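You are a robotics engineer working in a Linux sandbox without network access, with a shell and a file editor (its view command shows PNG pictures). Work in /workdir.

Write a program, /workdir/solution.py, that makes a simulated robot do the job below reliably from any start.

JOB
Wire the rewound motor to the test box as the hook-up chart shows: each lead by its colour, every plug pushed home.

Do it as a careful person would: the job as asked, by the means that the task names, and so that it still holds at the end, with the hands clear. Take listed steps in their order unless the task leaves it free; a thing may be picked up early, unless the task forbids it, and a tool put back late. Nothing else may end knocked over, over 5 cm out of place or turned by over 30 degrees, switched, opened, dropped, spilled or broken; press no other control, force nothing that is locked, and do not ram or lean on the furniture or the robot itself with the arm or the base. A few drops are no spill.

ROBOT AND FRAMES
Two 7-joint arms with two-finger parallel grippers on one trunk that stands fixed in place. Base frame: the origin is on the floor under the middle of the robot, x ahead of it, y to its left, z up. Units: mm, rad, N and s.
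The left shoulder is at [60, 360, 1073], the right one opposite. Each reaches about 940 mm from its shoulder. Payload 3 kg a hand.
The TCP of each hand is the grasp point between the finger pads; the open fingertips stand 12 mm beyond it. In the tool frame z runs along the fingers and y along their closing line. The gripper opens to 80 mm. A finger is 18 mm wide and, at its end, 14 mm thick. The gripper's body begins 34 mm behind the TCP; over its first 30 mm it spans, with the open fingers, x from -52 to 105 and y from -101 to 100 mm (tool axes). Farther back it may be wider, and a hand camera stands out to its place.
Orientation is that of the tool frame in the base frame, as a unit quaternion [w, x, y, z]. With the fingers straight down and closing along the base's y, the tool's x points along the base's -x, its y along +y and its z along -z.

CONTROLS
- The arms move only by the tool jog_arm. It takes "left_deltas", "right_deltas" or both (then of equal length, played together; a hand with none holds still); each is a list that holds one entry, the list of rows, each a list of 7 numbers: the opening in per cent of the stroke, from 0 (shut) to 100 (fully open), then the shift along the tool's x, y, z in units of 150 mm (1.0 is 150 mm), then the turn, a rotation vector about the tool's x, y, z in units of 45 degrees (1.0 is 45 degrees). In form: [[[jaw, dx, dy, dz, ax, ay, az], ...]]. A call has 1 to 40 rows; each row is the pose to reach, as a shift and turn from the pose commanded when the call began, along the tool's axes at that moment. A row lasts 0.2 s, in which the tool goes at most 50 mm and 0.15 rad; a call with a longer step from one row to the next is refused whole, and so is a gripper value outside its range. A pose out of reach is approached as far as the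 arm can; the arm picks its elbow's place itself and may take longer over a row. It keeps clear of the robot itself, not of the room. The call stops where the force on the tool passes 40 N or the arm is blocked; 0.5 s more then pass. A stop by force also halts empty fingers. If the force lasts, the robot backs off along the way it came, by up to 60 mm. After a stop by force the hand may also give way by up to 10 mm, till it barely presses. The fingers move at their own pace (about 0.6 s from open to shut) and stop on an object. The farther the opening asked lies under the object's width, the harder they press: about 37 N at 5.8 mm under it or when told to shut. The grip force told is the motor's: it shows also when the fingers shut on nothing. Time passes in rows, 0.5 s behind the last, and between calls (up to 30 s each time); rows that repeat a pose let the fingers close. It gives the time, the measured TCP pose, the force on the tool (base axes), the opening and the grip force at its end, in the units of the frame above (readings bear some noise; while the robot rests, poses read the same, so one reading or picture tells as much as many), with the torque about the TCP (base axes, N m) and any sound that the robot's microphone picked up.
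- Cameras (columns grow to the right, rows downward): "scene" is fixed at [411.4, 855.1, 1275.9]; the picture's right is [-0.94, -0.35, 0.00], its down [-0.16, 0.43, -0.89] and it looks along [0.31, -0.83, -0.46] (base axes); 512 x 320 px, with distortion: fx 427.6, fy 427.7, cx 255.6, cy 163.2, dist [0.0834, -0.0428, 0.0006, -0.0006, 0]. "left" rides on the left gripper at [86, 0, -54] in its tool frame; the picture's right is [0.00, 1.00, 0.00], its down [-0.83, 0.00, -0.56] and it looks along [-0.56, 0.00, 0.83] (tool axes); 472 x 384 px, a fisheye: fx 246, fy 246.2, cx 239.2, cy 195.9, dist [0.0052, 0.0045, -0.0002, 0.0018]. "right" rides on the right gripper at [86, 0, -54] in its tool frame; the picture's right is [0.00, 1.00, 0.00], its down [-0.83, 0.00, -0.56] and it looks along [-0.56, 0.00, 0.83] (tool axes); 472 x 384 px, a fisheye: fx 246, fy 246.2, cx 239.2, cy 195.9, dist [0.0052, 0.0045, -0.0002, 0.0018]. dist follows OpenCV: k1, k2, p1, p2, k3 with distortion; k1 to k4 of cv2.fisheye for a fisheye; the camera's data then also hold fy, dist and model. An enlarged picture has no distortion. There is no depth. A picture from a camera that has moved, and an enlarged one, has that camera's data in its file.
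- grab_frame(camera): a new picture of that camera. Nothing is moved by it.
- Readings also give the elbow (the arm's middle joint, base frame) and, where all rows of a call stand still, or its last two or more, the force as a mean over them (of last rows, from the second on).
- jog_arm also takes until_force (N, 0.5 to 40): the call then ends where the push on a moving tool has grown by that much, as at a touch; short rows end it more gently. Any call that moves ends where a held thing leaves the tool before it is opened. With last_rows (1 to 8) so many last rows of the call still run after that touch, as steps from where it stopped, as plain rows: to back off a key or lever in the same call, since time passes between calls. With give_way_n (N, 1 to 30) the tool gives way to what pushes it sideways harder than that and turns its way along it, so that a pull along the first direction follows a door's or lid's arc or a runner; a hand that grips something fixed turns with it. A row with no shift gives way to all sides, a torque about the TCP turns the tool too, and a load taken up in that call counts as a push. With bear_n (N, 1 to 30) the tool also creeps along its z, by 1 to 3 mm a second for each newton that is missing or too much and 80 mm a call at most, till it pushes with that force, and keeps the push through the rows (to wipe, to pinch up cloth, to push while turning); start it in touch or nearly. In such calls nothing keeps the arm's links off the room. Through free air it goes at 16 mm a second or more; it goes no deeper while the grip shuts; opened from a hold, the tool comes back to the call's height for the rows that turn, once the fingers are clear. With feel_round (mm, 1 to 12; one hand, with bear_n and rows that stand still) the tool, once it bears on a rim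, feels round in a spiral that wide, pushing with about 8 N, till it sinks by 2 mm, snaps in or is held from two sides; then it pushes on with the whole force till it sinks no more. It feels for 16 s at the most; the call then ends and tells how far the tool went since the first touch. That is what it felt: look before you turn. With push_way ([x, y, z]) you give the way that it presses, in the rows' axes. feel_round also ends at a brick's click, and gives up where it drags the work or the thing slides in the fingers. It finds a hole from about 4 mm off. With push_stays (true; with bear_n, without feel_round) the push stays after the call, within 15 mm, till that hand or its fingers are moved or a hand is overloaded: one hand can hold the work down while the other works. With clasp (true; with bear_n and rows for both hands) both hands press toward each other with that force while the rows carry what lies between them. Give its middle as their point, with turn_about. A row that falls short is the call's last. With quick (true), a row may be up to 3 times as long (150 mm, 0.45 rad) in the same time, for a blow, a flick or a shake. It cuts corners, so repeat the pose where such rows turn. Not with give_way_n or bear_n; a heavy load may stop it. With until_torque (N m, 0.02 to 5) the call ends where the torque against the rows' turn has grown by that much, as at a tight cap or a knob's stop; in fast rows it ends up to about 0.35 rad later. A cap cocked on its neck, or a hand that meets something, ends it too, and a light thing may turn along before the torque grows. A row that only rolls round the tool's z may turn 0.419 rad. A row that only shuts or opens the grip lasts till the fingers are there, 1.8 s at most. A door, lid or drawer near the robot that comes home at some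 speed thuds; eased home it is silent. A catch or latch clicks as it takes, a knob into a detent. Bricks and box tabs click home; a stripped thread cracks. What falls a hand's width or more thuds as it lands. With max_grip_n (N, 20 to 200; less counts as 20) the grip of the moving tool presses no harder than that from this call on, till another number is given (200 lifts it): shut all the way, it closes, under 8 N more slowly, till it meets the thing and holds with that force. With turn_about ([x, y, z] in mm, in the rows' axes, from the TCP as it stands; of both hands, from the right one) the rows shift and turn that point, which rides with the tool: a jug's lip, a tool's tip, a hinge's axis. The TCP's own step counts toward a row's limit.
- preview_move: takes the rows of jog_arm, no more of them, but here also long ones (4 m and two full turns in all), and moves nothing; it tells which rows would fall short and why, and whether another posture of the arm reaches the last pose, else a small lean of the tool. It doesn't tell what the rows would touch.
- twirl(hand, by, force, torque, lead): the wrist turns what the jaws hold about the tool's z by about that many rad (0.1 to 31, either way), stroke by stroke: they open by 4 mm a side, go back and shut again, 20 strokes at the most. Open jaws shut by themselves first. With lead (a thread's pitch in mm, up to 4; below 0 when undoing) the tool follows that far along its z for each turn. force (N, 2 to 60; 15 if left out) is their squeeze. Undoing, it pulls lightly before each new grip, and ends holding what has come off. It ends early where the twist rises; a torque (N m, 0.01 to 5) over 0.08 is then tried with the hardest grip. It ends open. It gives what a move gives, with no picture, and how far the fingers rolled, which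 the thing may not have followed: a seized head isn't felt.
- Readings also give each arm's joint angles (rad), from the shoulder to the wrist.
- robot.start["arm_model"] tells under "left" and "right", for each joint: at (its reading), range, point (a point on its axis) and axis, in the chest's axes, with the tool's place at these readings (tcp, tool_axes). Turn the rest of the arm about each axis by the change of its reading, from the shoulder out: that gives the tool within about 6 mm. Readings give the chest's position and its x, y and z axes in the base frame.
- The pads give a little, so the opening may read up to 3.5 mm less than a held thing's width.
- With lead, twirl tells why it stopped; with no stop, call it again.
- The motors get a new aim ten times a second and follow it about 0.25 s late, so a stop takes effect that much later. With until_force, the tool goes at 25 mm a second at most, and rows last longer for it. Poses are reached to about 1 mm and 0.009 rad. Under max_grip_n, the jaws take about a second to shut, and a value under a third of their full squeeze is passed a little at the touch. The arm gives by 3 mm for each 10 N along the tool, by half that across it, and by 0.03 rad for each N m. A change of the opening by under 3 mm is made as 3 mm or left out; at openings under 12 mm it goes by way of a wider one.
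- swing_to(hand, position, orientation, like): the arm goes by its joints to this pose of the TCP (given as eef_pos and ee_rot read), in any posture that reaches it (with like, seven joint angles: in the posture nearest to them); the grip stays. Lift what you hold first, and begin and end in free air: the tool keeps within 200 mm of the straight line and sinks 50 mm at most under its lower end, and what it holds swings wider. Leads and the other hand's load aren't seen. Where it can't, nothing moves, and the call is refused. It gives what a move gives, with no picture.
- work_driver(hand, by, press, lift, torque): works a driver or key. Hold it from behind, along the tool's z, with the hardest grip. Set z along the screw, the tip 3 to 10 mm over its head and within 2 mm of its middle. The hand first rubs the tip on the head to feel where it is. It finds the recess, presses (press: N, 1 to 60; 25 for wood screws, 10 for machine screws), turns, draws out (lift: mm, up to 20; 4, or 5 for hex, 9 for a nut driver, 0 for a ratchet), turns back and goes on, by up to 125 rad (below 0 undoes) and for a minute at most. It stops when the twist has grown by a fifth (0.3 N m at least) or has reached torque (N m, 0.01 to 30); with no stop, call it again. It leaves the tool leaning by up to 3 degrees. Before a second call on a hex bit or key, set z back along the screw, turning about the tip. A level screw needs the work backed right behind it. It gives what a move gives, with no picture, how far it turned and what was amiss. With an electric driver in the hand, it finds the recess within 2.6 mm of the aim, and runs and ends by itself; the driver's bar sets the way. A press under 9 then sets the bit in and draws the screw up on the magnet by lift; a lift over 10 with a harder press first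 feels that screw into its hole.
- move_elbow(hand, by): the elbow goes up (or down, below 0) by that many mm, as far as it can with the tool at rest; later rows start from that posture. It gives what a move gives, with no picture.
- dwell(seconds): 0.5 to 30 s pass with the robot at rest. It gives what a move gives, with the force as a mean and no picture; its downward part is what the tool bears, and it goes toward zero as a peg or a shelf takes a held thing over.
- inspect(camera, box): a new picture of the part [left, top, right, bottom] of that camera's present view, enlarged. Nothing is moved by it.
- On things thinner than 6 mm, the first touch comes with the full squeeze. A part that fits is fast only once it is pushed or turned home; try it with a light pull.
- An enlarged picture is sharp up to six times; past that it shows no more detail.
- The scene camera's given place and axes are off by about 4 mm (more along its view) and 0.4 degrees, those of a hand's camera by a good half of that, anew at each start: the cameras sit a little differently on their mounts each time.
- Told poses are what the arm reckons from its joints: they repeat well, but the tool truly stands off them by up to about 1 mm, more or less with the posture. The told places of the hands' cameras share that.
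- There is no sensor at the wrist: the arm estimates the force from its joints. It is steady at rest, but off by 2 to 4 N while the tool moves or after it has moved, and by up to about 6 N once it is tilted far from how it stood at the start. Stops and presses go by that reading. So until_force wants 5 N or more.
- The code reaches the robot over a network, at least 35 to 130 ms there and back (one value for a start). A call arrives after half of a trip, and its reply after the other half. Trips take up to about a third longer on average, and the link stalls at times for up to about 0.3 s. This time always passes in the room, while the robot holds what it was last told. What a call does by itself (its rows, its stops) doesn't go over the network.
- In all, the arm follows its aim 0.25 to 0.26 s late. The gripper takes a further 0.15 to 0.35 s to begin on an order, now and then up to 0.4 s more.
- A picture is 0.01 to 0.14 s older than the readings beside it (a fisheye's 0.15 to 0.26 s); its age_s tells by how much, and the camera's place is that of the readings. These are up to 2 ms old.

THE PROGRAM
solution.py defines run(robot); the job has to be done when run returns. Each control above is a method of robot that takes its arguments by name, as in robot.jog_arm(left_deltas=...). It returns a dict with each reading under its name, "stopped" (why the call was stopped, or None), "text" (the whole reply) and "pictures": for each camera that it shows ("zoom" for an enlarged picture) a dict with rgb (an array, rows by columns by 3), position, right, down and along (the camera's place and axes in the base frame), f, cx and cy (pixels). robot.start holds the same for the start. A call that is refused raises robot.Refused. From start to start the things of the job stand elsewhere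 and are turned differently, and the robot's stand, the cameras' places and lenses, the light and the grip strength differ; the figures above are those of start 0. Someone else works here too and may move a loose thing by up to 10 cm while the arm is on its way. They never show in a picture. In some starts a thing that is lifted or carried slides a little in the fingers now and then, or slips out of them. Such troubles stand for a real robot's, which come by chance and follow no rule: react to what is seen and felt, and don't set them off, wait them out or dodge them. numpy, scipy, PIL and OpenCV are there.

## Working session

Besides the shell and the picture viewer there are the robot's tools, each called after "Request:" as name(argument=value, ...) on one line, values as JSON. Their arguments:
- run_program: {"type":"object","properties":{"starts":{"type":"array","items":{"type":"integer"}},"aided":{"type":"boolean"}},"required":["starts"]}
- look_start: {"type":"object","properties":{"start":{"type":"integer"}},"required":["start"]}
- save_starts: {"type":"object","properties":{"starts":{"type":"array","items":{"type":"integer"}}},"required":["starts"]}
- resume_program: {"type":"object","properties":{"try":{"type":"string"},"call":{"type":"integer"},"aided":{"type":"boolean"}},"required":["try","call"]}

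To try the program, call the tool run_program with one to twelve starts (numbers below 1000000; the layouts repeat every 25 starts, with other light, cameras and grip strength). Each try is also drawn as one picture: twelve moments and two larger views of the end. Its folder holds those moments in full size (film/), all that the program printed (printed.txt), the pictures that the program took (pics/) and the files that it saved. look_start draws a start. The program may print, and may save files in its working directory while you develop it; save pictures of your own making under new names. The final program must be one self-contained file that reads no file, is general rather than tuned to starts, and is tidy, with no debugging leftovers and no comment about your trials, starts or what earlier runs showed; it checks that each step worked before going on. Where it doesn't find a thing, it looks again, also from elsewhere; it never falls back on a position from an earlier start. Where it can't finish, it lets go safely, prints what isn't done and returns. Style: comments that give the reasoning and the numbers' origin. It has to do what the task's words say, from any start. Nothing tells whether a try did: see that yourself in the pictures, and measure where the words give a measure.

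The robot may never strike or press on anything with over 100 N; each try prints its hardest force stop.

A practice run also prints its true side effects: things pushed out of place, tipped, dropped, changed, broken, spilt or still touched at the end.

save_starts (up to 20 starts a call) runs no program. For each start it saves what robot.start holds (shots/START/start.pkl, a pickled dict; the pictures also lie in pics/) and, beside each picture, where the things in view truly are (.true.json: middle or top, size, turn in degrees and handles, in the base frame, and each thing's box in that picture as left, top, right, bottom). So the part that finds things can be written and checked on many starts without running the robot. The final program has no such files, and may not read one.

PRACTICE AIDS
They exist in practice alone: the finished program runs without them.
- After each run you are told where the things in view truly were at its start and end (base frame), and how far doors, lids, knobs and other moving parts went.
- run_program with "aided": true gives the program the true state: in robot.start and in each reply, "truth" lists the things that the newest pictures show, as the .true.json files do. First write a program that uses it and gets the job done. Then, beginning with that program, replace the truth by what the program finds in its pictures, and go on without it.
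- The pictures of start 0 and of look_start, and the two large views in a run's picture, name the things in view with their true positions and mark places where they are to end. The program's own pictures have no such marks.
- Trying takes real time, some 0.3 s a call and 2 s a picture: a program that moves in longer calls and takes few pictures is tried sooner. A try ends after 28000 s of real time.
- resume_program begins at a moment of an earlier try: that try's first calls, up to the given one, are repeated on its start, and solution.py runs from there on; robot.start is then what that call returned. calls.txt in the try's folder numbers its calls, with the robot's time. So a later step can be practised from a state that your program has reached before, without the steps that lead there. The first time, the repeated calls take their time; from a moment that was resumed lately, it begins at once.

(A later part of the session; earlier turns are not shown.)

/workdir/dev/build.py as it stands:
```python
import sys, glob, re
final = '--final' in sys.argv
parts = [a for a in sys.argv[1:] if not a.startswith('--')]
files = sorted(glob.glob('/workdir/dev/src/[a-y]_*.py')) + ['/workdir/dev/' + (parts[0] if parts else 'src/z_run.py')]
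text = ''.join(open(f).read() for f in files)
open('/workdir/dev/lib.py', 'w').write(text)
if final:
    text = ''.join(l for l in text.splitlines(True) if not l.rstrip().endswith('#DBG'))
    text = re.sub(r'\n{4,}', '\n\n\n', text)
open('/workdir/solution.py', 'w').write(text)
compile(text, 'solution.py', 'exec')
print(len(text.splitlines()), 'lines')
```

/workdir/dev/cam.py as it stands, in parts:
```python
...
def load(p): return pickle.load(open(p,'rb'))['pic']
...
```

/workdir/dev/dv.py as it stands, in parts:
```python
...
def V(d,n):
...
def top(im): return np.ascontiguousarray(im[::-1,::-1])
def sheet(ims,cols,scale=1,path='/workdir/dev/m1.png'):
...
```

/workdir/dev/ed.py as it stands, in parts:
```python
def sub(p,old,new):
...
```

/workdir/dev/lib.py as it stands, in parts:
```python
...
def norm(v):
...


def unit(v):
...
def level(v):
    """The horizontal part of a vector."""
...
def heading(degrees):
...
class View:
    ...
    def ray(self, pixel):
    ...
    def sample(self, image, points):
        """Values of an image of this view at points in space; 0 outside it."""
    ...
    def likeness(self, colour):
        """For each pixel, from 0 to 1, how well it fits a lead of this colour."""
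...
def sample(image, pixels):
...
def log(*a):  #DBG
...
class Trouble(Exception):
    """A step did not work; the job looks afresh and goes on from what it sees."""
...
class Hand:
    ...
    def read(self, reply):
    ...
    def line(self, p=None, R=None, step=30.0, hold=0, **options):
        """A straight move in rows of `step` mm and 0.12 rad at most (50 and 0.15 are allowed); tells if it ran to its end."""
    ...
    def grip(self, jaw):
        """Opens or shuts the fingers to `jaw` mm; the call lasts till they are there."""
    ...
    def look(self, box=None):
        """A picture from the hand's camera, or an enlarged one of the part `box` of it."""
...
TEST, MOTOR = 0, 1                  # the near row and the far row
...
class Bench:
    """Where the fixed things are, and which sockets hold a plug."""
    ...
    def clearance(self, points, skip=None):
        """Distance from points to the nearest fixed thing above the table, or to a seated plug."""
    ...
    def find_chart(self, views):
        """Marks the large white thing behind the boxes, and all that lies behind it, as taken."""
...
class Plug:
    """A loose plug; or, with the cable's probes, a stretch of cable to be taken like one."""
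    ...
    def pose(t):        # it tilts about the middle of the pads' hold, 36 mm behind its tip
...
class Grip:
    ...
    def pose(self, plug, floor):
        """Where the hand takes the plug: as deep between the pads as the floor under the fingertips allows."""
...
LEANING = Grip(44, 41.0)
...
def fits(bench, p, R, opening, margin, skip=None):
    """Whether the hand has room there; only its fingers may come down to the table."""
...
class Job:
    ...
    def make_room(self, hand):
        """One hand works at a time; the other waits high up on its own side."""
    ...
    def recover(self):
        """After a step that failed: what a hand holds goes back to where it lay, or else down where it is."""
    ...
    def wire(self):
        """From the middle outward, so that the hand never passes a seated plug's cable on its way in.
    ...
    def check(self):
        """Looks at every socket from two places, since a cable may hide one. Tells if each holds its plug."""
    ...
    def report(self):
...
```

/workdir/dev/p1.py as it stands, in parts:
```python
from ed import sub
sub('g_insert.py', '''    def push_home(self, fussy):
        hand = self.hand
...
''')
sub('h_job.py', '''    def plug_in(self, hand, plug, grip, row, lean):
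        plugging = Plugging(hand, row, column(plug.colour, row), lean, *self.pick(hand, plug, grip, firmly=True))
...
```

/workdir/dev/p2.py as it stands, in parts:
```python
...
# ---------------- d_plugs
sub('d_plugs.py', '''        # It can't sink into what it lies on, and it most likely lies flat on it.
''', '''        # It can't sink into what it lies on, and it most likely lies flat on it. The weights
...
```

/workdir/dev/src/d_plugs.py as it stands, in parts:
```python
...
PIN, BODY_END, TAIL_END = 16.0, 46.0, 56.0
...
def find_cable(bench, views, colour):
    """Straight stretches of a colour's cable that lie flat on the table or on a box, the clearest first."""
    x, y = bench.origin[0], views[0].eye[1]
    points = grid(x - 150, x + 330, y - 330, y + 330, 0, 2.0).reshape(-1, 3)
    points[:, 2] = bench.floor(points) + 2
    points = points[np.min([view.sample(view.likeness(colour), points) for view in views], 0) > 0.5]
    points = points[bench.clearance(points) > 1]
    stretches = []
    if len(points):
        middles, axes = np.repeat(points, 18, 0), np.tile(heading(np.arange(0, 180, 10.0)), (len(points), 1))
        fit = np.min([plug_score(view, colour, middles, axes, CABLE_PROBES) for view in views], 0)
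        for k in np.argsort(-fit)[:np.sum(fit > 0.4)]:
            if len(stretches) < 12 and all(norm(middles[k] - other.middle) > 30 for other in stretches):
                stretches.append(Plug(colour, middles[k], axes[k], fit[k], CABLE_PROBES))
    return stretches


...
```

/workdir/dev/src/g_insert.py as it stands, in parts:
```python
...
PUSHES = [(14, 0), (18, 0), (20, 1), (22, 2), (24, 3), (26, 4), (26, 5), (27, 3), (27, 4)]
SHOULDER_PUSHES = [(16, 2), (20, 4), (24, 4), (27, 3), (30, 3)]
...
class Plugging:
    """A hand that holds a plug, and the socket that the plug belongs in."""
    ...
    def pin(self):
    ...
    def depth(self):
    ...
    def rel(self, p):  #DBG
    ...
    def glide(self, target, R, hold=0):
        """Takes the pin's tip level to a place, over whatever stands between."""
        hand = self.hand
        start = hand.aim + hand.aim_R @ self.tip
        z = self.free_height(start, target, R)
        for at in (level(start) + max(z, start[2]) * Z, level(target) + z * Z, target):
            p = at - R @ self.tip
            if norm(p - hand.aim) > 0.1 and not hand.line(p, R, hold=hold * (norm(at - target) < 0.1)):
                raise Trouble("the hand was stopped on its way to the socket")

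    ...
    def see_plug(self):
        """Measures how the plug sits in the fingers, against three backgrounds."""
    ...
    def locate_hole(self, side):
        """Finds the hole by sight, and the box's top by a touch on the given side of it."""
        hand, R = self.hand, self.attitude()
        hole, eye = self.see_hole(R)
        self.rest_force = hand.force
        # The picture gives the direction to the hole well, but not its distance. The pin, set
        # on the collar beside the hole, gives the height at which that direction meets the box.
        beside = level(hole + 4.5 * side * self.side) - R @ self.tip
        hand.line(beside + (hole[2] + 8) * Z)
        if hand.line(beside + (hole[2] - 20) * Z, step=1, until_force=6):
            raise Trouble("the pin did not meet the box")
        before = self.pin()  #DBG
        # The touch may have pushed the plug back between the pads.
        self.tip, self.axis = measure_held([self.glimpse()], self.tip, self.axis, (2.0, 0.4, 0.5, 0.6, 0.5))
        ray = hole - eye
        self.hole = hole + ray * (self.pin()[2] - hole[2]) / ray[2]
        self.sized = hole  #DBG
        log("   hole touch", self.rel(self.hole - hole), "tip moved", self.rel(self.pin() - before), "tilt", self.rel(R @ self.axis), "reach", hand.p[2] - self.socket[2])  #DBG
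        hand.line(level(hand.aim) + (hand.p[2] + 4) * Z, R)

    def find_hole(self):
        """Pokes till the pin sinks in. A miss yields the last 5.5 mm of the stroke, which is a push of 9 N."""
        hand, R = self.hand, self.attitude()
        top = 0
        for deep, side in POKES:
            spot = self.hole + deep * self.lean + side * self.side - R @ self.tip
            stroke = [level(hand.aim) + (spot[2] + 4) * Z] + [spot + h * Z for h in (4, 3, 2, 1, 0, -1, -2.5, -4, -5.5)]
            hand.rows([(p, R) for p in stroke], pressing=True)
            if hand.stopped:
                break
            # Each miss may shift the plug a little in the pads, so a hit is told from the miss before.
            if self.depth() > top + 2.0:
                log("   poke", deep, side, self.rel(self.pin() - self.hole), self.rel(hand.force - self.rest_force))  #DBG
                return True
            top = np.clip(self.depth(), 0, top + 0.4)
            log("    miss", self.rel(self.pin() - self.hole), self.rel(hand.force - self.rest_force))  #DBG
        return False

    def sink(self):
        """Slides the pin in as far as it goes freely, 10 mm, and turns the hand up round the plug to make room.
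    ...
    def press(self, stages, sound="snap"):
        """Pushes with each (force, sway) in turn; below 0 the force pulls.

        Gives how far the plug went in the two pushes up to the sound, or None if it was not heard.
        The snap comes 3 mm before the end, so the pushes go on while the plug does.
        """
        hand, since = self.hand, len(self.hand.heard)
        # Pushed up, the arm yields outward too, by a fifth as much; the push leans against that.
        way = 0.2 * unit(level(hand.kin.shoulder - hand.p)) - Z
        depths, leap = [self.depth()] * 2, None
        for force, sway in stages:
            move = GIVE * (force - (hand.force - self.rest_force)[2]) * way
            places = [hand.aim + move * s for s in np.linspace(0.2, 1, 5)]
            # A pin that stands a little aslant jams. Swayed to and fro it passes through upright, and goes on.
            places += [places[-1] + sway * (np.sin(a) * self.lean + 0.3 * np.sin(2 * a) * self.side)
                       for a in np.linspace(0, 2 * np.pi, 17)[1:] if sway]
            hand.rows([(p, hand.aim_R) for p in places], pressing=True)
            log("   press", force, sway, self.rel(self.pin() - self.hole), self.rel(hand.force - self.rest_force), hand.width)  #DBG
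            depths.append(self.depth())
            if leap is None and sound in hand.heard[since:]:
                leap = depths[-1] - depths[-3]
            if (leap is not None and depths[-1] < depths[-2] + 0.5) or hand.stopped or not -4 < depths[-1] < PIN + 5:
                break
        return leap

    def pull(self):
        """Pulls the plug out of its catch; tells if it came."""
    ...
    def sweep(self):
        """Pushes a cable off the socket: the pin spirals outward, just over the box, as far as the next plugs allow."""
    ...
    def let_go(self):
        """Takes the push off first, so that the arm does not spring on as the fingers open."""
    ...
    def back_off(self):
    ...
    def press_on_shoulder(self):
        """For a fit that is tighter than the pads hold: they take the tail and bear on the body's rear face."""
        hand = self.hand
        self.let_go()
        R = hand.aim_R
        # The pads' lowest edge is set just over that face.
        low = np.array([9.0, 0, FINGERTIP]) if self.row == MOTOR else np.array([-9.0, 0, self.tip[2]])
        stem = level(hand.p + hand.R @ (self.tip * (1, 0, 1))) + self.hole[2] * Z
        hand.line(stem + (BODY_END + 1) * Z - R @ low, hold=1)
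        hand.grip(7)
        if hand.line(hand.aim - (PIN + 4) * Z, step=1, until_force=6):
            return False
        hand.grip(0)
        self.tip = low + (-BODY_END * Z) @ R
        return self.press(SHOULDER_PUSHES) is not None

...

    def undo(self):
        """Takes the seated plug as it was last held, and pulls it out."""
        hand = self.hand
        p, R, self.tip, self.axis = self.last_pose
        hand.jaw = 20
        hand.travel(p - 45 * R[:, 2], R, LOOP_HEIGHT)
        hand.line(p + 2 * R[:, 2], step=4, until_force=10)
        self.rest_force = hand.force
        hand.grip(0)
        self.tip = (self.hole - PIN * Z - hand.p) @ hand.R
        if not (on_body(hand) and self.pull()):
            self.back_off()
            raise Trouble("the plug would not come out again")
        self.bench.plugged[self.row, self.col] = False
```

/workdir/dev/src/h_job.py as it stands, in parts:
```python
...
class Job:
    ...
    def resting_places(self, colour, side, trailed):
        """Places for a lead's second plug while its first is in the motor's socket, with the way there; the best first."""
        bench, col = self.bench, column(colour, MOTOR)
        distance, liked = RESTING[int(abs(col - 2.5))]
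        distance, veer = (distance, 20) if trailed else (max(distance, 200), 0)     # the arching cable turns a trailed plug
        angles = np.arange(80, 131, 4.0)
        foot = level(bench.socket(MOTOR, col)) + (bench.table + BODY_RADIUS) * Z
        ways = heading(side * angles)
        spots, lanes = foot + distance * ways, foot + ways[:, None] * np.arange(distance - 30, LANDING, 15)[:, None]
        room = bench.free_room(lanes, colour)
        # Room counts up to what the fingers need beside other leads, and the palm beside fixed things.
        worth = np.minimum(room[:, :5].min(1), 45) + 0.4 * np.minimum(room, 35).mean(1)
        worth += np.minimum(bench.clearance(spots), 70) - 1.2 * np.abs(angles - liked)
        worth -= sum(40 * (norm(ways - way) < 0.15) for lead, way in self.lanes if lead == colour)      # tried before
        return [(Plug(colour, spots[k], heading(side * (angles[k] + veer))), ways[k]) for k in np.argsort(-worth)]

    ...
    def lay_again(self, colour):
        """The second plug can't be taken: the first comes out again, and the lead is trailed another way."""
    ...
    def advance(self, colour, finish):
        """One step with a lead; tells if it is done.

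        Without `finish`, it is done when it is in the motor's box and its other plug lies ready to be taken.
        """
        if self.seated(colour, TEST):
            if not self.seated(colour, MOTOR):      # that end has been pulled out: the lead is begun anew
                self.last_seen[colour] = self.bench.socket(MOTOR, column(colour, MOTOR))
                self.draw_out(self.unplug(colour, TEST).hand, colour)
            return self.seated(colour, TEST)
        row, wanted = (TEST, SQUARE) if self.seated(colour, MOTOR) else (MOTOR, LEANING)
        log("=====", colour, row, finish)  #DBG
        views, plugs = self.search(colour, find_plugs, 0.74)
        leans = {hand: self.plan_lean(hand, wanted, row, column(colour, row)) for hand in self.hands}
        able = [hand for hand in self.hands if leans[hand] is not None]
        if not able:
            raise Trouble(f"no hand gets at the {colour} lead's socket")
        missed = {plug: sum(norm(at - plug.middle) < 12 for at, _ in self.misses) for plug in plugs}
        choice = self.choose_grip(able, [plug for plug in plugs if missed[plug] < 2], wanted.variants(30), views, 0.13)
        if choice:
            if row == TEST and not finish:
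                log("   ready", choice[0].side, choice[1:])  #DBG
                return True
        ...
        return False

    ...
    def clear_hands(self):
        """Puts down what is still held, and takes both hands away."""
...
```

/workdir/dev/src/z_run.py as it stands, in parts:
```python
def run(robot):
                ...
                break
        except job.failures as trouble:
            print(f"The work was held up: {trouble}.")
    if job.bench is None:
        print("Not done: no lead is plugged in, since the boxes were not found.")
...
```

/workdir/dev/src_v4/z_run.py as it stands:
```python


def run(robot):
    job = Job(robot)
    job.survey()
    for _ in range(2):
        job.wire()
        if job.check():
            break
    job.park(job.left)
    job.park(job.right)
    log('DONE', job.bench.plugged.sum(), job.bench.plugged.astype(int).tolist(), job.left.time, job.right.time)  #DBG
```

Request:
resume_program(try="038_start28", call=131)

```text
start 28: the program ran to its end; ended at 275 s after 6 calls; force stops 0; side effects: test yellow lead a is still touched; picture: runs/039_start28/film.png
truly, at the start (base frame, mm): red test lead middle [635.0, 335.0, 722.0]; red plug middle [575.0, 248.0, 726.0], turned -17.0 degrees; red plug middle [616.0, 231.0, 726.0], turned 145.0 degrees; blue test lead middle [616.0, -315.0, 723.0]; blue plug middle [591.0, -212.0, 726.0], turned 171.0 degrees; blue plug middle [635.0, -211.0, 726.0], turned 114.0 degrees; yellow test lead middle [729.0, 335.0, 724.0]; yellow plug middle [682.0, 239.0, 726.0], turned 164.0 degrees; yellow plug middle [725.0, 232.0, 726.0], turned 164.0 degrees; black test lead middle [715.0, -303.0, 723.0]; black plug middle [679.0, -204.0, 726.0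], turned 178.0 degrees; black plug middle [722.0, -197.0, 726.0], turned 17.0 degrees; green test lead middle [795.0, 345.0, 724.0]; green plug middle [770.0, 247.0, 726.0], turned -2.0 degrees; green plug middle [809.0, 238.0, 726.0], turned -4.0 degrees; white test lead middle [831.0, -344.0, 723.0]
truly, at the end (base frame, mm): red test lead middle [634.0, 335.0, 722.0]; red plug middle [575.0, 248.0, 726.0], turned -17.0 degrees; red plug middle [615.0, 231.0, 726.0], turned 151.0 degrees; blue test lead middle [616.0, -315.0, 723.0]; blue plug middle [591.0, -212.0, 726.0], turned 166.0 degrees; blue plug middle [635.0, -211.0, 726.0], turned 89.0 degrees; yellow test lead middle [799.0, 73.0, 766.0]; yellow plug middle [762.0, -19.0, 772.0], turned 152.0 degrees; yellow plug middle [721.0, 205.0, 726.0], turned -140.0 degrees; black test lead middle [769.0, -84.0, 774.0]; black plug middle [762.0, 20.0, 772.0], turned 21.0 degrees; black plug middle [674.0, -210.0, 726.0], turned 138.0 degrees; green test lead middle [730.0, 326.0, 723.0]; green plug middle [755.0, 228.0, 726.0], turned 34.0 degrees; green plug middle [803.0, 243.0, 726.0], turned -154.0 degrees; white test lead middle [831.0, -344.0, 723.0]
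start [754.5 -17.1 785.1] [-1.4  0.1 26.4]
after zero rows [754.5 -17.1 785.1] [-1.8  0.1 26.8]
up 4 [754.5 -17.1 785.1] [ 0.8 -1.5 20.5]
up 8 [754.4 -17.  785.2] [ 3.5 -3.1 14.4]
up 12 [754.3 -17.  785.2] [ 6.2 -4.8  8.4]
up 16 [754.3 -17.  785.3] [ 5.8 -4.8  2.9]
up 20 [753.8 -16.5 785.7] [ 6.9 -5.7 -2.7]
```

```bash
cd /workdir/dev && awk '$2>935 && $2<1012' /workdir/runs/038_start59/calls.txt | tr '\n' ';'; cat > t21.py <<'E'
import glob,re,os,numpy as np
R={0:[],1:[]}
for d in sorted(glob.glob('/workdir/runs/03[028]_*')):
    cur=None
    for l in open(d+'/printed.txt'):
        w=l.split()
        if not w: continue
        t=[float(x) for x in re.findall(r'-?\d+\.?\d*(?:e-?\d+)?',l)]
        if w[0]=='=====': col,row=w[1],int(w[2])
        if w[0]=='hole': cur=dict(run=os.path.basename(d),col=col,touch=t[0],dz=t[2],press=[],miss=0); R[row].append(cur)
        if w[0]=='miss': cur['miss']+=1
        if w[0]=='poke': cur['poke']=t[4]; cur['deep']=t[0]; cur['pf']=t[7]
        if w[0]=='press' and t[0]>0 and cur: cur['press'].append(t[4])
        if w[0]=='DATA': cur['sized']=t[1]; cur['err']=t[4]
for row in (1,0):
    r=R[row]; print('row',row,len(r))
    P=lambda a: np.percentile(a,[0,2,10,50,90,98,100]).round(1)
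    print(' touch',P([x['touch'] for x in r]),' dz',P([x['dz'] for x in r]))
    ok=[x for x in r if 'err' in x]
    print(' poke',P([x['poke'] for x in ok]),' force',P([x['pf'] for x in ok]))
    print(' press1',P([x['press'][0] for x in ok]),' press2',P([x['press'][1] for x in ok if len(x['press'])>1]))
    print(' misses',np.bincount([x['miss'] for x in r]))
    for x in sorted(r,key=lambda x:-abs(x['touch']+1))[:6]: print('   ',x)
E
python3 t21.py; cat > e12.py <<'E'


def run(robot):
    job = Job(robot)
    h = job.left; h.jaw = 0
    log(h.p, h.width, h.force)
    h.look()
    r = robot.inspect(camera="scene", box=[130, 120, 330, 280])
    cv2.imwrite("scene.png", np.array(r["pictures"]["zoom"]["rgb"])[..., ::-1])
E
python3 build.py e12.py
```

```text
527 937.6 s jog_arm;528 942.5 s jog_arm;529 945.1 s jog_arm;530 946.1 s jog_arm;531 947.8 s jog_arm;532 949.0 s jog_arm;533 950.4 s jog_arm;534 955.1 s jog_arm;535 956.9 s jog_arm;536 958.4 s jog_arm;537 963.9 s jog_arm;538 964.9 s jog_arm;539 968.5 s jog_arm;540 971.1 s jog_arm;541 973.2 s swing_to;542 974.7 s swing_to;543 979.8 s jog_arm;544 983.3 s jog_arm;545 986.4 s jog_arm;546 990.2 s jog_arm;547 991.2 s jog_arm;548 993.1 s swing_to;549 995.4 s jog_arm;550 995.5 s inspect;551 997.2 s jog_arm;552 997.3 s inspect;553 999.3 s swing_to;554 1000.6 s jog_arm;555 1000.7 s inspect;556 1002.4 s jog_arm;557 1002.5 s inspect;558 1005.5 s swing_to;559 1007.8 s swing_to;560 1009.6 s swing_to;561 1011.6 s jog_arm;562 1011.7 s inspect;row 1 97
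 touch [-24.  -10.9  -3.2  -1.7  -0.6   0.5  13.1]  dz [-6.9 -3.4 -1.1 -0.6 -0.2  0.1  2.4]
 poke [-5.8 -5.2 -4.8 -4.4 -4.  -3.4 -3.2]  force [-0.4  0.4  1.3  3.2  4.8  5.6  5.9]
 press1 [-13.4 -12.1 -11.6 -10.2  -6.4  -4.5  -3.6]  press2 [-17.1 -16.9 -16.1 -11.4  -6.7  -4.4  -3.6]
 misses [76  7  8  0  1  0  0  0  1  4]
    {'run': '032_start31', 'col': 'black', 'touch': -24.01, 'dz': -6.94, 'press': [], 'miss': 9}
    {'run': '032_start31', 'col': 'black', 'touch': -15.96, 'dz': -4.83, 'press': [], 'miss': 9}
    {'run': '038_start59', 'col': 'green', 'touch': 13.13, 'dz': 2.36, 'press': [-4.73, -4.6, -4.83, -5.5, -6.63, -9.33, -14.0, -28.64], 'miss': 0, 'poke': -3.16, 'deep': 0.0, 'pf': 5.9, 'sized': 21.19, 'err': 8.05}
    {'run': '032_start31', 'col': 'black', 'touch': -10.42, 'dz': -3.28, 'press': [], 'miss': 9}
    {'run': '032_start32', 'col': 'white', 'touch': -7.71, 'dz': -2.54, 'press': [-3.57, -3.57, -3.56, -3.56, -3.56, -3.46, -3.66], 'miss': 1, 'poke': -3.19, 'deep': -1.15, 'pf': 3.5, 'sized': -9.48, 'err': -1.77}
    {'run': '038_start59', 'col': 'green', 'touch': 3.78, 'dz': 0.76, 'press': [], 'miss': 0}
row 0 92
 touch [-3.  -2.1 -1.3 -0.7  0.6  1.2  1.2]  dz [-8.8 -4.4 -3.  -1.5  1.4  3.   3.3]
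 poke [-5.2 -5.1 -4.9 -4.4 -4.  -3.8 -2.8]  force [0.4 1.3 1.9 3.5 5.  5.9 7. ]
 press1 [-14.2 -13.5 -12.3 -10.8  -9.7  -8.1  -7.4]  press2 [-16.2 -16.1 -15.8 -12.3 -11.   -9.2  -7.7]
 misses [88  0  1  0  0  0  0  0  1  2]
    {'run': '030_start29', 'col': 'yellow', 'touch': 1.22, 'dz': 3.31, 'press': [-12.22, -16.12], 'miss': 0, 'poke': -4.76, 'deep': 0.0, 'pf': 3.5, 'sized': 1.05, 'err': -0.17}
    {'run': '032_start30', 'col': 'red', 'touch': 1.22, 'dz': 3.32, 'press': [-11.0, -11.8, -14.9], 'miss': 0, 'poke': -4.9, 'deep': 0.0, 'pf': 4.9, 'sized': 1.14, 'err': -0.08}
    {'run': '032_start34', 'col': 'black', 'touch': 1.22, 'dz': 2.96, 'press': [-10.26, -11.54, -13.74, -16.32], 'miss': 0, 'poke': -4.57, 'deep': 0.0, 'pf': 5.2, 'sized': 0.49, 'err': -0.73}
    {'run': '030_start29', 'col': 'red', 'touch': 1.16, 'dz': 2.84, 'press': [-11.43, -15.22], 'miss': 0, 'poke': -4.38, 'deep': 0.0, 'pf': 3.0, 'sized': -0.57, 'err': -1.73}
    {'run': '032_start32', 'col': 'blue', 'touch': 1.04, 'dz': 2.66, 'press': [-10.88, -14.07, -15.77], 'miss': 0, 'poke': -4.49, 'deep': 0.0, 'pf': 2.8, 'sized': 0.86, 'err': -0.17}
    {'run': '032_start32', 'col': 'green', 'touch': 1.0, 'dz': 2.24, 'press': [-10.52, -13.1, -15.8], 'miss': 0, 'poke': -4.27, 'deep': 0.0, 'pf': 5.6, 'sized': 0.35, 'err': -0.65}
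1583 lines
```

```bash
cd /workdir/dev && cat >> t21.py <<'E'
print()
for row in (1,0):
    for x in sorted([x for x in R[row] if x['press']],key=lambda x:-x['press'][0])[:12 if row else 3]: print(row,x['run'],x['col'],x['touch'],x['poke'],x['press'],x.get('sized'))
    for x in R[row]:
        if x['miss']>=4: print('MISS',row,x['run'],x['col'],x['touch'],x['dz'],x['miss'],x.get('sized'))
    ok=[x for x in R[row] if 'err' in x and abs(x['sized'])<8]
    print('sized',np.percentile([x['sized'] for x in ok],[0,5,25,50,75,95,100]).round(1), 'touch-resid',np.percentile([x['err'] for x in ok],[0,5,25,50,75,95,100]).round(1))
E
python3 t21.py | sed -n '/^$/,$p'
```

```text
1 032_start32 white -7.71 -3.19 [-3.57, -3.57, -3.56, -3.56, -3.56, -3.46, -3.66] -9.48
1 032_start32 white -2.74 -3.48 [-3.6, -3.6, -3.61, -3.72, -3.83, -3.83, -4.14] -4.3
1 038_start59 green 13.13 -3.16 [-4.73, -4.6, -4.83, -5.5, -6.63, -9.33, -14.0, -28.64] 21.19
1 038_start28 white -2.27 -4.5 [-5.09, -5.19, -5.28, -8.89, -11.88, -16.29, -17.39, -17.49] 1.28
1 038_start28 black -1.05 -4.52 [-5.36, -5.56, -6.36, -10.96, -15.96, -17.06, -17.66, -17.86] 0.96
1 032_start32 white -2.43 -4.57 [-5.92, -6.22, -10.24, -11.42, -12.33, -16.53] 0.39
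1 038_start61 blue -2.59 -4.46 [-6.1, -6.54, -7.62, -12.69, -16.99, -17.21] -0.37
1 030_start33 green -4.11 -5.84 [-6.14, -6.22, -6.38, -6.46, -13.14, -17.79] -1.67
1 032_start30 red -1.67 -3.71 [-6.37, -6.66, -7.64, -11.67, -15.86] -1.26
1 032_start25 white -2.25 -4.16 [-6.45, -6.69, -6.84, -11.61, -16.75] 0.28
1 030_start27 white -2.65 -4.55 [-6.78, -6.97, -8.16, -12.38, -17.18] -0.29
1 038_start56 green -3.21 -4.7 [-6.9, -7.0, -6.98, -12.06, -15.54, -17.59, -18.35, -18.65] -1.64
MISS 1 032_start31 black -10.42 -3.28 9 None
MISS 1 032_start31 black -15.96 -4.83 9 None
MISS 1 032_start31 black -24.01 -6.94 9 None
MISS 1 032_start32 white -3.66 -1.79 9 None
MISS 1 038_start56 blue -2.91 -0.87 8 -0.53
MISS 1 038_start59 green -1.25 -0.26 4 None
sized [-4.3 -1.8 -1.  -0.4  0.1  0.7  1.3] touch-resid [-1.6 -0.1  0.6  1.2  1.8  2.4  3.6]
0 032_start31 black -2.99 -4.25 [-7.41, -7.71, -10.51, -14.88] -6.52
0 032_start34 yellow -1.96 -3.81 [-7.53, -7.73, -8.01, -8.59, -11.51, -15.82] 0.85
0 030_start33 blue -1.22 -3.78 [-8.31, -10.43, -11.3, -15.75] -2.03
MISS 0 032_start25 yellow -0.22 -0.54 8 0.97
MISS 0 032_start36 yellow -1.25 -3.45 9 None
MISS 0 038_start56 yellow -1.19 -3.28 9 None
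sized [-6.5 -2.9 -2.1 -1.3 -0.6  0.8  1.1] touch-resid [-3.5 -2.1 -1.2 -0.8 -0.3  0.1  2.8]
```

Request:
resume_program(try="038_start59", call=544)

```text
start 59: the program ran to its end; ended at 984 s after 2 calls; force stops 4, the hardest at 65 N; side effects: test green lead is still touched; picture: runs/040_start59/film.png
truly, at the start (base frame, mm): red test lead middle [693.0, 185.0, 722.0]; red plug middle [622.0, 106.0, 726.0], turned 2.0 degrees; red plug middle [660.0, 85.0, 726.0], turned 123.0 degrees; blue test lead middle [666.0, -407.0, 723.0]; blue plug middle [617.0, -314.0, 726.0], turned -175.0 degrees; blue plug middle [659.0, -302.0, 726.0], turned 127.0 degrees; yellow test lead middle [759.0, 246.0, 724.0]; yellow plug middle [732.0, 145.0, 726.0], turned -15.0 degrees; yellow plug middle [775.0, 141.0, 726.0], turned 1.0 degrees; black test lead middle [749.0, -403.0, 723.0]; black plug middle [735.0, -299.0, 726.0], turned 165.0 degrees; black plug middle [778.0, -302.0, 726.0], turned 5.0 degrees; green test lead middle [827.0, 213.0, 722.0]; green plug middle [828.0, 107.0, 726.0], turned 20.0 degrees; green plug middle [871.0, 118.0, 726.0], turned -178.0 degrees; white test lead middle [825.0, -411.0, 723.0]
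truly, at the end (base frame, mm): red test lead middle [853.0, 10.0, 755.0]; red plug middle [768.0, 125.0, 726.0], turned 38.0 degrees; red plug middle [812.0, -40.0, 772.0], turned 158.0 degrees; blue test lead middle [667.0, -406.0, 723.0]; blue plug middle [617.0, -313.0, 726.0], turned -170.0 degrees; blue plug middle [659.0, -302.0, 726.0], turned 64.0 degrees; yellow test lead middle [771.0, -129.0, 790.0]; yellow plug middle [697.0, -80.0, 772.0], turned 23.0 degrees; yellow plug middle [812.0, -120.0, 772.0], turned -168.0 degrees; black test lead middle [782.0, -129.0, 834.0]; black plug middle [812.0, -80.0, 772.0], turned 16.0 degrees; black plug middle [697.0, -120.0, 772.0], turned -157.0 degrees; green test lead middle [646.0, 121.0, 765.0]; green plug middle [664.0, 142.0, 778.0], turned 101.0 degrees; green plug middle [578.0, 227.0, 726.0], turned -153.0 degrees; white test lead middle [851.0, -209.0, 760.0]
[662.9 137.5 814.5] 7.4 [-1.2 -0.1  1.7]
   picture 1 left t 983.3
```

```bash
cd /workdir/dev && cat >> t21.py <<'E'
print('@@')
for row in (1,0):
    ok=[x for x in R[row] if 'err' in x and abs(x['sized'])<4 and x['press'][-1]<-13]
    a=np.array([(x['touch'],x['sized'],x['deep'],x['miss'],x['press'][0]) for x in ok])
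    print(row,len(ok),'corr',np.corrcoef(a[:,0],a[:,1])[0,1].round(2),'fit',np.polyfit(a[:,0],a[:,1],1).round(2),'sd touch',a[:,0].std().round(2),'sd sized',a[:,1].std().round(2),'sd diff',(a[:,1]-a[:,0]).std().round(2), 'sd half',(a[:,1]-0.5*a[:,0]).std().round(2))
    if row:
        for lo,hi in ((-9,-2.6),(-2.6,-2.1),(-2.1,-1.6),(-1.6,-1.1),(-1.1,-.6),(-.6,9)):
            s=a[(a[:,0]>lo)&(a[:,0]<=hi)]
            print(lo,hi,len(s),'deep',s[:,2][s[:,3]>0],'sized',s[:,1].mean().round(2),'jam',(s[:,4]>-8).sum())
E
python3 t21.py | sed -n '/^@@/,$p'; python3 - <<'E'
import sys; sys.path.insert(0,'/workdir/dev')
from dv import *
a=top(V('040_start59',1).rgb); b=cv2.imread('/workdir/runs/040_start59/scene.png')[...,::-1]
sheet([a,np.ascontiguousarray(b)],2,1)
E
```

```text
@@
1 88 corr 0.53 fit [0.47 0.32] sd touch 0.87 sd sized 0.77 sd diff 0.8 sd half 0.65
-9 -2.6 15 deep [1.15 1.15 1.15 2.3 ] sized -1.26 jam 5
-2.6 -2.1 13 deep [1.15 1.15 1.15] sized -0.35 jam 7
-2.1 -1.6 16 deep [-1.15 -1.15  1.15] sized -0.64 jam 6
-1.6 -1.1 17 deep [1.15] sized -0.35 jam 1
-1.1 -0.6 18 deep [-1.15 -1.15 -1.15] sized -0.1 jam 2
-0.6 9 9 deep [] sized 0.04 jam 0
0 89 corr 0.69 fit [ 0.95 -0.78] sd touch 0.77 sd sized 1.06 sd diff 0.76 sd half 0.84
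```

View /workdir/dev/m1.png

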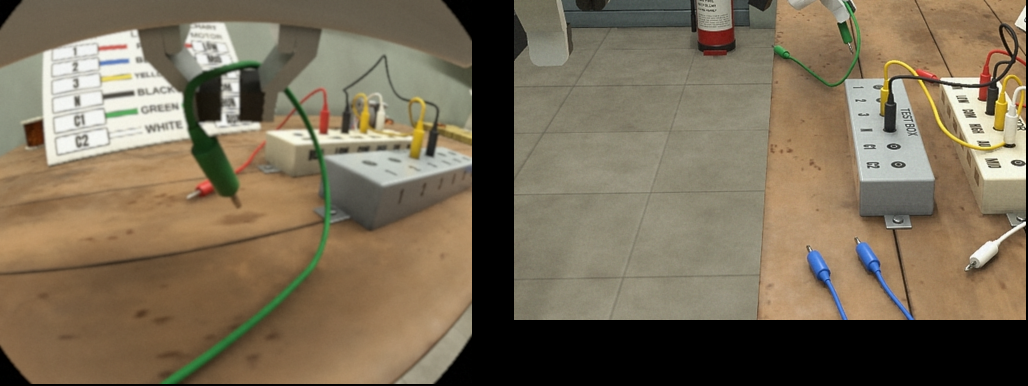

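```bash
cd /workdir/dev && cp -r src src_v6 && cat > p5.py <<'E'
from ed import sub
sub('g_insert.py', '''        hand = self.hand
        hand.aim = hand.p
        hand.line(hold=1, pressing=True)
        hand.grip(20)
''', '''        self.hand.line(self.hand.p, step=5, hold=1, pressing=True)
        self.hand.grip(20)
''')
sub('g_insert.py', '''        ray = hole - eye
        self.hole = hole + ray * (self.pin()[2] - hole[2]) / ray[2]
''', '''        ray, rise = hole - eye, self.pin()[2] - hole[2]
        shift = level(ray) * rise / ray[2]
        # The collar's size in the picture tells its distance to 3 mm as well. The leaning
        # grip's flat view triples any error of the touch, so there the two are blended.
        self.hole = hole + rise * Z + unit(shift) * min(norm(shift), 3) * (0.7 if self.row == MOTOR else 1)
        has_room = fits(self.bench, hand.p - 4 * Z, hand.R, 12, 0)
''')
sub('g_insert.py', '''        hand.line(level(hand.aim) + (hand.p[2] + 4) * Z, R)

''', '''        hand.line(level(hand.aim) + (hand.p[2] + 4) * Z, R)
        if not has_room:
            raise Trouble("the plug has shifted so far in the fingers that the hand would meet a box")

''')
sub('g_insert.py', '''            if hand.stopped:
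                break
            # Each miss''', '''            if hand.stopped:
                raise Trouble("the hand met something beside the socket")
            # Each miss''')
sub('g_insert.py', '''            if (leap is not None and depths[-1] < depths[-2] + 0.5) or hand.stopped or not -4 < depths[-1] < PIN + 5:
                break
''', '''            # A pin that is not 6 mm in after a hard, swayed push stands beside the hole; more would tip the plug over.
            least = 6 if force > 21 else -4
            if (leap is not None and depths[-1] < depths[-2] + 0.5) or hand.stopped or not least < depths[-1] < PIN + 5:
                break
''')
s=open('src/g_insert.py').read()
a=s.index('        if hand.line(hand.aim - (PIN + 4) * Z, step=1, until_force=6):'); b=s.index('    def undo(self):')
s=s[:a]+'''        if not hand.line(hand.aim - (PIN + 4) * Z, step=1, until_force=6):
            hand.grip(0)
            self.tip = low + (-BODY_END * Z) @ R
            if self.press(SHOULDER_PUSHES) is not None:
                return
        self.back_off()
        raise Trouble("the plug did not snap home")

    def lift_out(self):
        hand = self.hand
        hand.line(level(hand.p) + (hand.p[2] + self.depth() + 16) * Z, step=2.5, pressing=True)

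    def push_home(self):
        """Seeks the hole and pushes till the plug snaps. Tells if a cable may be trapped under its rim."""
        hand = self.hand
        for side in (1, -1, 1):
            self.see_plug()
            self.locate_hole(side)
            if self.find_hole():
                self.sink()
                leap = self.press(PUSHES)
                log("   DATA", hand.side, self.row, "sized", self.rel(self.pin() - self.sized), "touch", self.rel(self.pin() - self.hole), "leap", leap)  #DBG
                self.last_pose = hand.p + (self.depth() - PIN) * Z, hand.aim_R, self.tip, self.axis
                if leap is not None:
                    return leap < 3     # a free plug leaps its last 4 mm; on a cable it creeps through the snap
                if self.depth() > PIN and not hand.stopped:     # the hand went the whole way, so the pads have slid
                    self.press_on_shoulder()
                    return False
            self.lift_out()
        raise Trouble("the plug did not go into its socket")

    def run(self, fussy):
        """From near the socket into it. If `fussy`, a plug on a cable is pulled out again; tells if it was left in."""
        if self.push_home() and fussy and self.pull():
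            self.lift_out()
            self.sweep()
            return False
        self.bench.plugged[self.row, self.col] = True
        self.back_off()
        return True

'''+s[b:]
open('src/g_insert.py','w').write(s)
sub('d_plugs.py', '''    points = points[np.min([view.sample(view.likeness(colour), points) for view in views], 0) > 0.5]
    points = points[bench.clearance(points) > 1]
''', '''    seen = np.min([view.sample(view.likeness(colour), points) for view in views], 0) > 0.5
    points = points[seen & (bench.clearance(points) > 1)]
''')
sub('h_job.py', '''        angles = np.arange(80, 131, 4.0)
''', '''        angles = np.arange(80, 121, 4.0)        # between the chart and the bench's front edge
''')
sub('h_job.py', '''        missed = {plug: sum(norm(at - plug.middle) < 12 for at, _ in self.misses) for plug in plugs}
''', '''        # Two plugs that lie against each other share their misses.
        missed = {plug: sum(norm(at - plug.middle) < 25 for at, _ in self.misses) for plug in plugs}
''')
sub('z_run.py', '''        except job.failures as trouble:
            print(f"The work was held up: {trouble}.")
''', '''        except Exception as trouble:        # whatever it is, the hands are to end empty and clear
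            print(f"The work was held up: {trouble}.")
            import traceback; traceback.print_exc()  #DBG
            if job.bench is not None:
                job.clear_hands()
''')
E
python3 p5.py; cat > e11.py <<'E'


def run(robot):
    job = Job(robot)
    h = job.left; h.jaw = 0
    o = ORIGIN
    job.bench = job.right.bench = h.bench = Bench(np.array(o), 0.0); h.bench.plugged[1, 2] = True
    h.bench.leads = {"black": np.zeros(h.bench.chart.shape, bool)}
    h.bench.leads["black"][0, 0] = True
    pl = Plugging(h, MOTOR, 3, unit(level(-h.R[:, 2])), np.array([19.5, 0, 39.7]), unit(np.array([0.69, 0, 0.72])))
    pl.see_plug(); pl.locate_hole(1); log(pl.find_hole()); pl.sink(); pl.press(PUSHES[:2])
    pl.last_pose = h.p + (pl.depth() - PIN) * Z, h.aim_R, pl.tip, pl.axis
    pl.press_on_shoulder()
    log("pressed", h.p, h.force)
    pl.let_go(); log("let go", h.p, h.force, h.p - h.aim)
    pl.back_off(); log("backed", h.p, h.force, h.p - h.aim)
    h.bench.plugged[1, 3] = True
    job.pluggings["yellow", MOTOR] = pl, None
    job.last_seen["yellow"] = np.array([721.0, 205, 725])
    job.lay_again("yellow")
    log("backed", h.p, h.force, h.p - h.aim)
E
o=$(python3 -c "
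import pickle; print(pickle.load(open('/workdir/runs/038_start28/v022.pkl','rb'))['bench'][0].tolist())"); sed -i "s/ORIGIN/$o/" e11.py; python3 build.py e11.py; awk '$2>205 && $2<217' /workdir/runs/038_start28/calls.txt | tr '\n' ';'
```

```text
1603 lines
103 208.0 s jog_arm;104 211.4 s jog_arm;105 214.4 s jog_arm;106 214.6 s inspect;107 215.5 s jog_arm;108 216.3 s jog_arm;109 216.4 s inspect;
```

Request:
resume_program(try="038_start28", call=105)

```text
start 28: the program ran to its end; ended at 373 s after 77 calls; force stops 0; side effects: none; picture: runs/041_start28/film.png
truly, at the start (base frame, mm): red test lead middle [635.0, 335.0, 722.0]; red plug middle [575.0, 248.0, 726.0], turned -17.0 degrees; red plug middle [616.0, 231.0, 726.0], turned 145.0 degrees; blue test lead middle [616.0, -315.0, 723.0]; blue plug middle [591.0, -212.0, 726.0], turned 171.0 degrees; blue plug middle [635.0, -211.0, 726.0], turned 114.0 degrees; yellow test lead middle [729.0, 335.0, 724.0]; yellow plug middle [682.0, 239.0, 726.0], turned 164.0 degrees; yellow plug middle [725.0, 232.0, 726.0], turned 164.0 degrees; black test lead middle [715.0, -303.0, 723.0]; black plug middle [679.0, -204.0, 726.0], turned 178.0 degrees; black plug middle [722.0, -197.0, 726.0], turned 17.0 degrees; green test lead middle [795.0, 345.0, 724.0]; green plug middle [770.0, 247.0, 726.0], turned -2.0 degrees; green plug middle [809.0, 238.0, 726.0], turned -4.0 degrees; white test lead middle [831.0, -344.0, 723.0]
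truly, at the end (base frame, mm): red test lead middle [634.0, 335.0, 723.0]; red plug middle [575.0, 248.0, 726.0], turned -17.0 degrees; red plug middle [616.0, 231.0, 726.0], turned 149.0 degrees; blue test lead middle [616.0, -315.0, 723.0]; blue plug middle [591.0, -212.0, 726.0], turned 166.0 degrees; blue plug middle [635.0, -211.0, 726.0], turned 89.0 degrees; yellow test lead middle [771.0, 86.0, 775.0]; yellow plug middle [762.0, -20.0, 772.0], turned 159.0 degrees; yellow plug middle [683.0, 221.0, 726.0], turned 37.0 degrees; black test lead middle [769.0, -84.0, 774.0]; black plug middle [762.0, 20.0, 772.0], turned 21.0 degrees; black plug middle [674.0, -210.0, 726.0], turned 138.0 degrees; green test lead middle [730.0, 326.0, 723.0]; green plug middle [755.0, 228.0, 726.0], turned 40.0 degrees; green plug middle [803.0, 243.0, 726.0], turned -154.0 degrees; white test lead middle [831.0, -344.0, 723.0]
0.11 0.06] tilt [ 0.04  0.   -1.  ] reach 44.1
   poke 0 0 [-0.61 -0.17 -3.98] [ 0.32 -0.63  3.5 ]
True
   steepen 9.25
   press 14 0 [  0.23  -0.07 -10.33] [ 0.66 -2.52  8.2 ] 10.9
   press 18 0 [  0.06   0.24 -10.85] [ 0.53 -2.78 15.4 ] 10.9
   stopped left [767.2 -21.1 810.4] stopped in row 17 (left hand): the force on the tool changed by as much as was asked; the commanded pose now lies on the row's line, as far along as the tool got [0.  0.9 2. ]
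   press 16 2 [ -0.25   0.46 -11.65] [-0.66 -0.86 13.  ] 5.5
   press 20 4 [ -0.48   0.52 -12.95] [-0.68 -1.08 17.  ] 5.5
    heard: snap
   press 24 4 [  0.15   0.48 -16.65] [-1.07 -0.26 18.4 ] 5.5
   press 27 3 [  0.71   0.51 -17.05] [-0.31 -0.95 25.9 ] 5.5
pressed [765.2 -20.8 804.5] [ 0.4  0.6 26. ]
let go [764.2 -20.2 804.6] [-0.2  0.6  0.3] [-1.   0.6  0.1]
backed [740.5 -11.8 841.8] [ 0.3  0.5 -0.1] [-0.57  0.21 -0.52]
   lay again yellow
   press -12 0 [  0.24  -0.02 -16.11] [  3.32   0.51 -17.3 ] 11.1
   press -17 1 [ -0.44   0.52 -13.37] [  3.61  -0.03 -16.3 ] 11.1
    heard: pop
   press -21 2 [-2.57  0.22 -4.14] [-4.9  -0.52  1.2 ] 10.9
   rest <yellow [703.  198.8 724.7] yaw 124 dip -0 s 1.00> way 104.0 low 14.0
   trailed [ 0.01  0.55 -1.17] [ 0.69  0.88 -0.19  1.67 -0.    0.08  0.28]
   picture 6 left t 327.6
   picture 7 left t 329.4
   picture 8 left t 331.5
   held [ 1.04  0.19 -0.11  0.4   0.08 -0.01] q 4.75 tip [16.54 -0.26 41.96]
   picture 9 left t 334.4
   socket [-6.55 -3.79  1.07] clear 0.8
   stopped left [757.2 -22.2 803.3] stopped in row 14 (left hand): the force on the tool changed by as much as was asked; the commanded pose now lies on the row's line, as far along as the tool got [0.5 0.9 1.2]
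   picture 10 left t 338.9
   held [-0.11  0.08 -0.09 -0.   -0.04 -0.01] q 4.11 tip [16.4  -0.21 41.92]
   hole touch [-1.01 -0.02 -0.73] tip moved [-0.1  -0.05  0.11] tilt [ 0.03  0.   -1.  ] reach 44.6
   poke 0 0 [-1.28  0.09 -3.95] [-3.05 -1.9   3.8 ]
   steepen 0
   press 14 0 [-1.3   0.21 -9.31] [-4.66 -2.13  7.9 ] 10.9
   press 18 0 [ -1.15   0.19 -10.38] [-3.8  -2.47 14.7 ] 10.9
   press 20 1 [ -1.06   0.33 -11.16] [-1.74 -2.61 19.  ] 10.9
   press 22 2 [ -0.4    0.24 -11.86] [-0.85 -3.04 20.  ] 10.9
    heard: snap
   press 24 3 [  0.56   0.14 -16.18] [ 1.2  -3.18 17.5 ] 10.9
   press 26 4 [  0.27   0.18 -16.22] [-2.16 -2.65 23.6 ] 10.9
   DATA left 1 sized [ -0.74   0.16 -16.95] touch [  0.27   0.18 -16.22] leap 5.02
backed [734.2 -11.  825.1] [-0.1 -0.6  1. ] [-0.81 -0.58  0.06]
```

```bash
cd /workdir/dev && awk '$2>845 && $2<852' /workdir/runs/038_start59/calls.txt | tr '\n' ';'; python3 - <<'E'
import sys; sys.path.insert(0,'/workdir/dev')
from dv import *
v=V('038_start59',102); b=v.bench
v1,v2=V('038_start59',1),V('038_start59',2); v1.bench=v2.bench=b
b.find_chart([v1,v2])
t=(b.chart<=-6); first=[int(np.argmax(t[:,j])) if t[:,j].any() else 999 for j in range(t.shape[1])]
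open('e13.py','w').write(f'''

def rounds(job):
    for _ in range(3):
        job.wire()
        if job.check():
            break


def run(robot):
    job = Job(robot)
    h = job.left; h.jaw = 0
    b = job.bench = job.right.bench = h.bench = Bench(np.array({b.origin.tolist()}), {np.degrees(np.arctan2(b.R[1,0],b.R[0,0]))})
    b.plugged = np.array({b.plugged.tolist()})
    b.chart = 4 * ndimage.distance_transform_edt(np.arange(b.chart.shape[0])[:, None] < np.array({first})).astype(np.float32) - 6
    b.leads = {{"black": np.zeros(b.chart.shape, bool)}}
    b.leads["black"][0, 0] = True
    job.last_seen = dict(green=np.array([803.7, 151.1, 724.6]), red=np.array([772, 129, 724.6]), white=np.array([758, -302, 724.6]), blue=np.array([638, -308, 724.6]))
    job.lanes = [("green", heading(92.0))]
    job.taken = (h, *LEANING.pose(Plug("green", np.array([825.5, 111, 724.6]), heading(-78.0)), b.table), LEANING)
    pl = Plugging(h, MOTOR, 0, unit(level(-h.R[:, 2])), np.array([21.14, 0, 36.68]), unit(np.array([0.7, 0, 0.72])))
    job.pluggings["green", MOTOR] = pl, job.taken
    try:
        pl.run(True)
    except Trouble as t:
        print("With", t)
        job.recover()
    rounds(job)
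    log("SABOTAGE")
    pl = job.pluggings["blue", MOTOR][0]
    job.make_room(pl.hand)
    pl.undo(); pl.lift_out()
    pl.hand.line(pl.hand.aim + (-30, -50, 10)); pl.hand.grip(30); pl.hand.line(pl.hand.aim - 45 * pl.hand.aim_R[:, 2], step=5, until_force=12)
    b.plugged[:] = True
    pl.hand.heard += "pop"
    rounds(job)
    job.clear_hands()
    job.report()
''')
E
python3 build.py e13.py
```

```text
466 847.9 s jog_arm;467 850.9 s jog_arm;468 851.0 s inspect;1620 lines
```

Request:
resume_program(try="038_start59", call=467)

```text
start 59: the program crashed; ended at 2238 s after 744 calls; force stops 0; side effects: none; picture: runs/042_start59/film.png
truly, at the start (base frame, mm): red test lead middle [693.0, 185.0, 722.0]; red plug middle [622.0, 106.0, 726.0], turned 2.0 degrees; red plug middle [660.0, 85.0, 726.0], turned 123.0 degrees; blue test lead middle [666.0, -407.0, 723.0]; blue plug middle [617.0, -314.0, 726.0], turned -175.0 degrees; blue plug middle [659.0, -302.0, 726.0], turned 127.0 degrees; yellow test lead middle [759.0, 246.0, 724.0]; yellow plug middle [732.0, 145.0, 726.0], turned -15.0 degrees; yellow plug middle [775.0, 141.0, 726.0], turned 1.0 degrees; black test lead middle [749.0, -403.0, 723.0]; black plug middle [735.0, -299.0, 726.0], turned 165.0 degrees; black plug middle [778.0, -302.0, 726.0], turned 5.0 degrees; green test lead middle [827.0, 213.0, 722.0]; green plug middle [828.0, 107.0, 726.0], turned 20.0 degrees; green plug middle [871.0, 118.0, 726.0], turned -178.0 degrees; white test lead middle [825.0, -411.0, 723.0]
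truly, at the end (base frame, mm): red test lead middle [796.0, 14.0, 823.0]; red plug middle [697.0, 0.0, 772.0], turned 136.0 degrees; red plug middle [812.0, -40.0, 772.0], turned 159.0 degrees; blue test lead middle [726.0, -156.0, 821.0]; blue plug middle [697.0, -40.0, 772.0], turned -122.0 degrees; blue plug middle [812.0, -200.0, 772.0], turned -81.0 degrees; yellow test lead middle [771.0, -129.0, 790.0]; yellow plug middle [697.0, -80.0, 772.0], turned 23.0 degrees; yellow plug middle [812.0, -120.0, 772.0], turned -168.0 degrees; black test lead middle [783.0, -133.0, 828.0]; black plug middle [812.0, -80.0, 772.0], turned 11.0 degrees; black plug middle [697.0, -120.0, 772.0], turned -159.0 degrees; green test lead middle [754.0, -61.0, 803.0]; green plug middle [812.0, 0.0, 772.0], turned 130.0 degrees; green plug middle [697.0, -160.0, 772.0], turned -25.0 degrees; white test lead middle [773.0, -223.0, 816.0]
stopped right [688.9 -44.4 800.3] stopped in row 16 (right hand): the force on the tool changed by as much as was asked; the commanded pose now lies on the row's line, as far along as the tool got [1.8 1.8 1.7]
   picture 128 right t 2160.6
   held [ 0.06  0.25 -0.08 -0.04 -0.35  0.  ] q 2.89 tip [-40.05   1.35   0.02]
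   hole touch [-1.82  0.09 -3.57] tip moved [-0.11 -0.03 -0.06] tilt [-0.    0.01 -1.  ] reach 41.7
   poke 0 0 [-0.21 -0.01 -4.89] [2.  1.2 1.9]
   steepen 0
   press 14 0 [ -0.18  -0.17 -11.47] [ 2.8  0.6 10.8] 11.1
   press 18 0 [ -0.7   -0.08 -13.45] [ 0.8  0.2 14.3] 11.1
    heard: snap
   press 20 1 [ -0.7   -0.02 -16.04] [ 0.5  0.7 16.3] 11.1
   press 22 2 [ -1.72  -0.18 -16.11] [ 0.9  1.4 22. ] 11.1
   DATA right 0 sized [ -3.55  -0.08 -19.69] touch [ -1.72  -0.18 -16.11] leap 4.57
   picture 129 right t 2199.7
   picture 130 right t 2201.4
check [0.39 0.44 0.27 0.9  0.41 0.32 0.16 0.14 0.22 0.14 0.38 0.28] [0, 1]
===== black 0 True
   picture 131 left t 2210.2
   picture 132 left t 2212.0
search black [754.17 160.97 718.6 ] []
   picture 133 right t 2219.3
   picture 134 right t 2221.0
search black [ 754.17 -359.03  718.6 ] []
   picture 135 right t 2224.6
   picture 136 right t 2226.2
search black [724.17 -99.03 718.6 ] []
   picture 137 left t 2236.1
   picture 138 left t 2237.9
search black [874.17 -69.03 718.6 ] []
   lay again black
Traceback (most recent call last):
  File "solution.py", line 1618, in run
    rounds(job)
    ~~~~~~^^^^^
  File "solution.py", line 1587, in rounds
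    job.wire()
    ~~~~~~~~^^
  File "solution.py", line 1558, in wire
    self.work_on(colour, finish=True)
    ~~~~~~~~~~~~^^^^^^^^^^^^^^^^^^^^^
  File "solution.py", line 1540, in work_on
    if self.advance(colour, finish):
       ~~~~~~~~~~~~^^^^^^^^^^^^^^^^
  File "solution.py", line 1515, in advance
    (self.lay_again if row == TEST else self.fetch_by_cable)(colour)
    ~~~~~~~~~~~~~~~~~~~~~~~~~~~~~~~~~~~~~~~~~~~~~~~~~~~~~~~~^^^^^^^^
  File "solution.py", line 1475, in lay_again
    self.seat(self.unplug(colour, MOTOR), colour)
              ~~~~~~~~~~~^^^^^^^^^^^^^^^
  File "solution.py", line 1465, in unplug
    plugging, taken = self.pluggings[colour, row]
                      ~~~~~~~~~~~~~~^^^^^^^^^^^^^
KeyError: ('black', 1)
```

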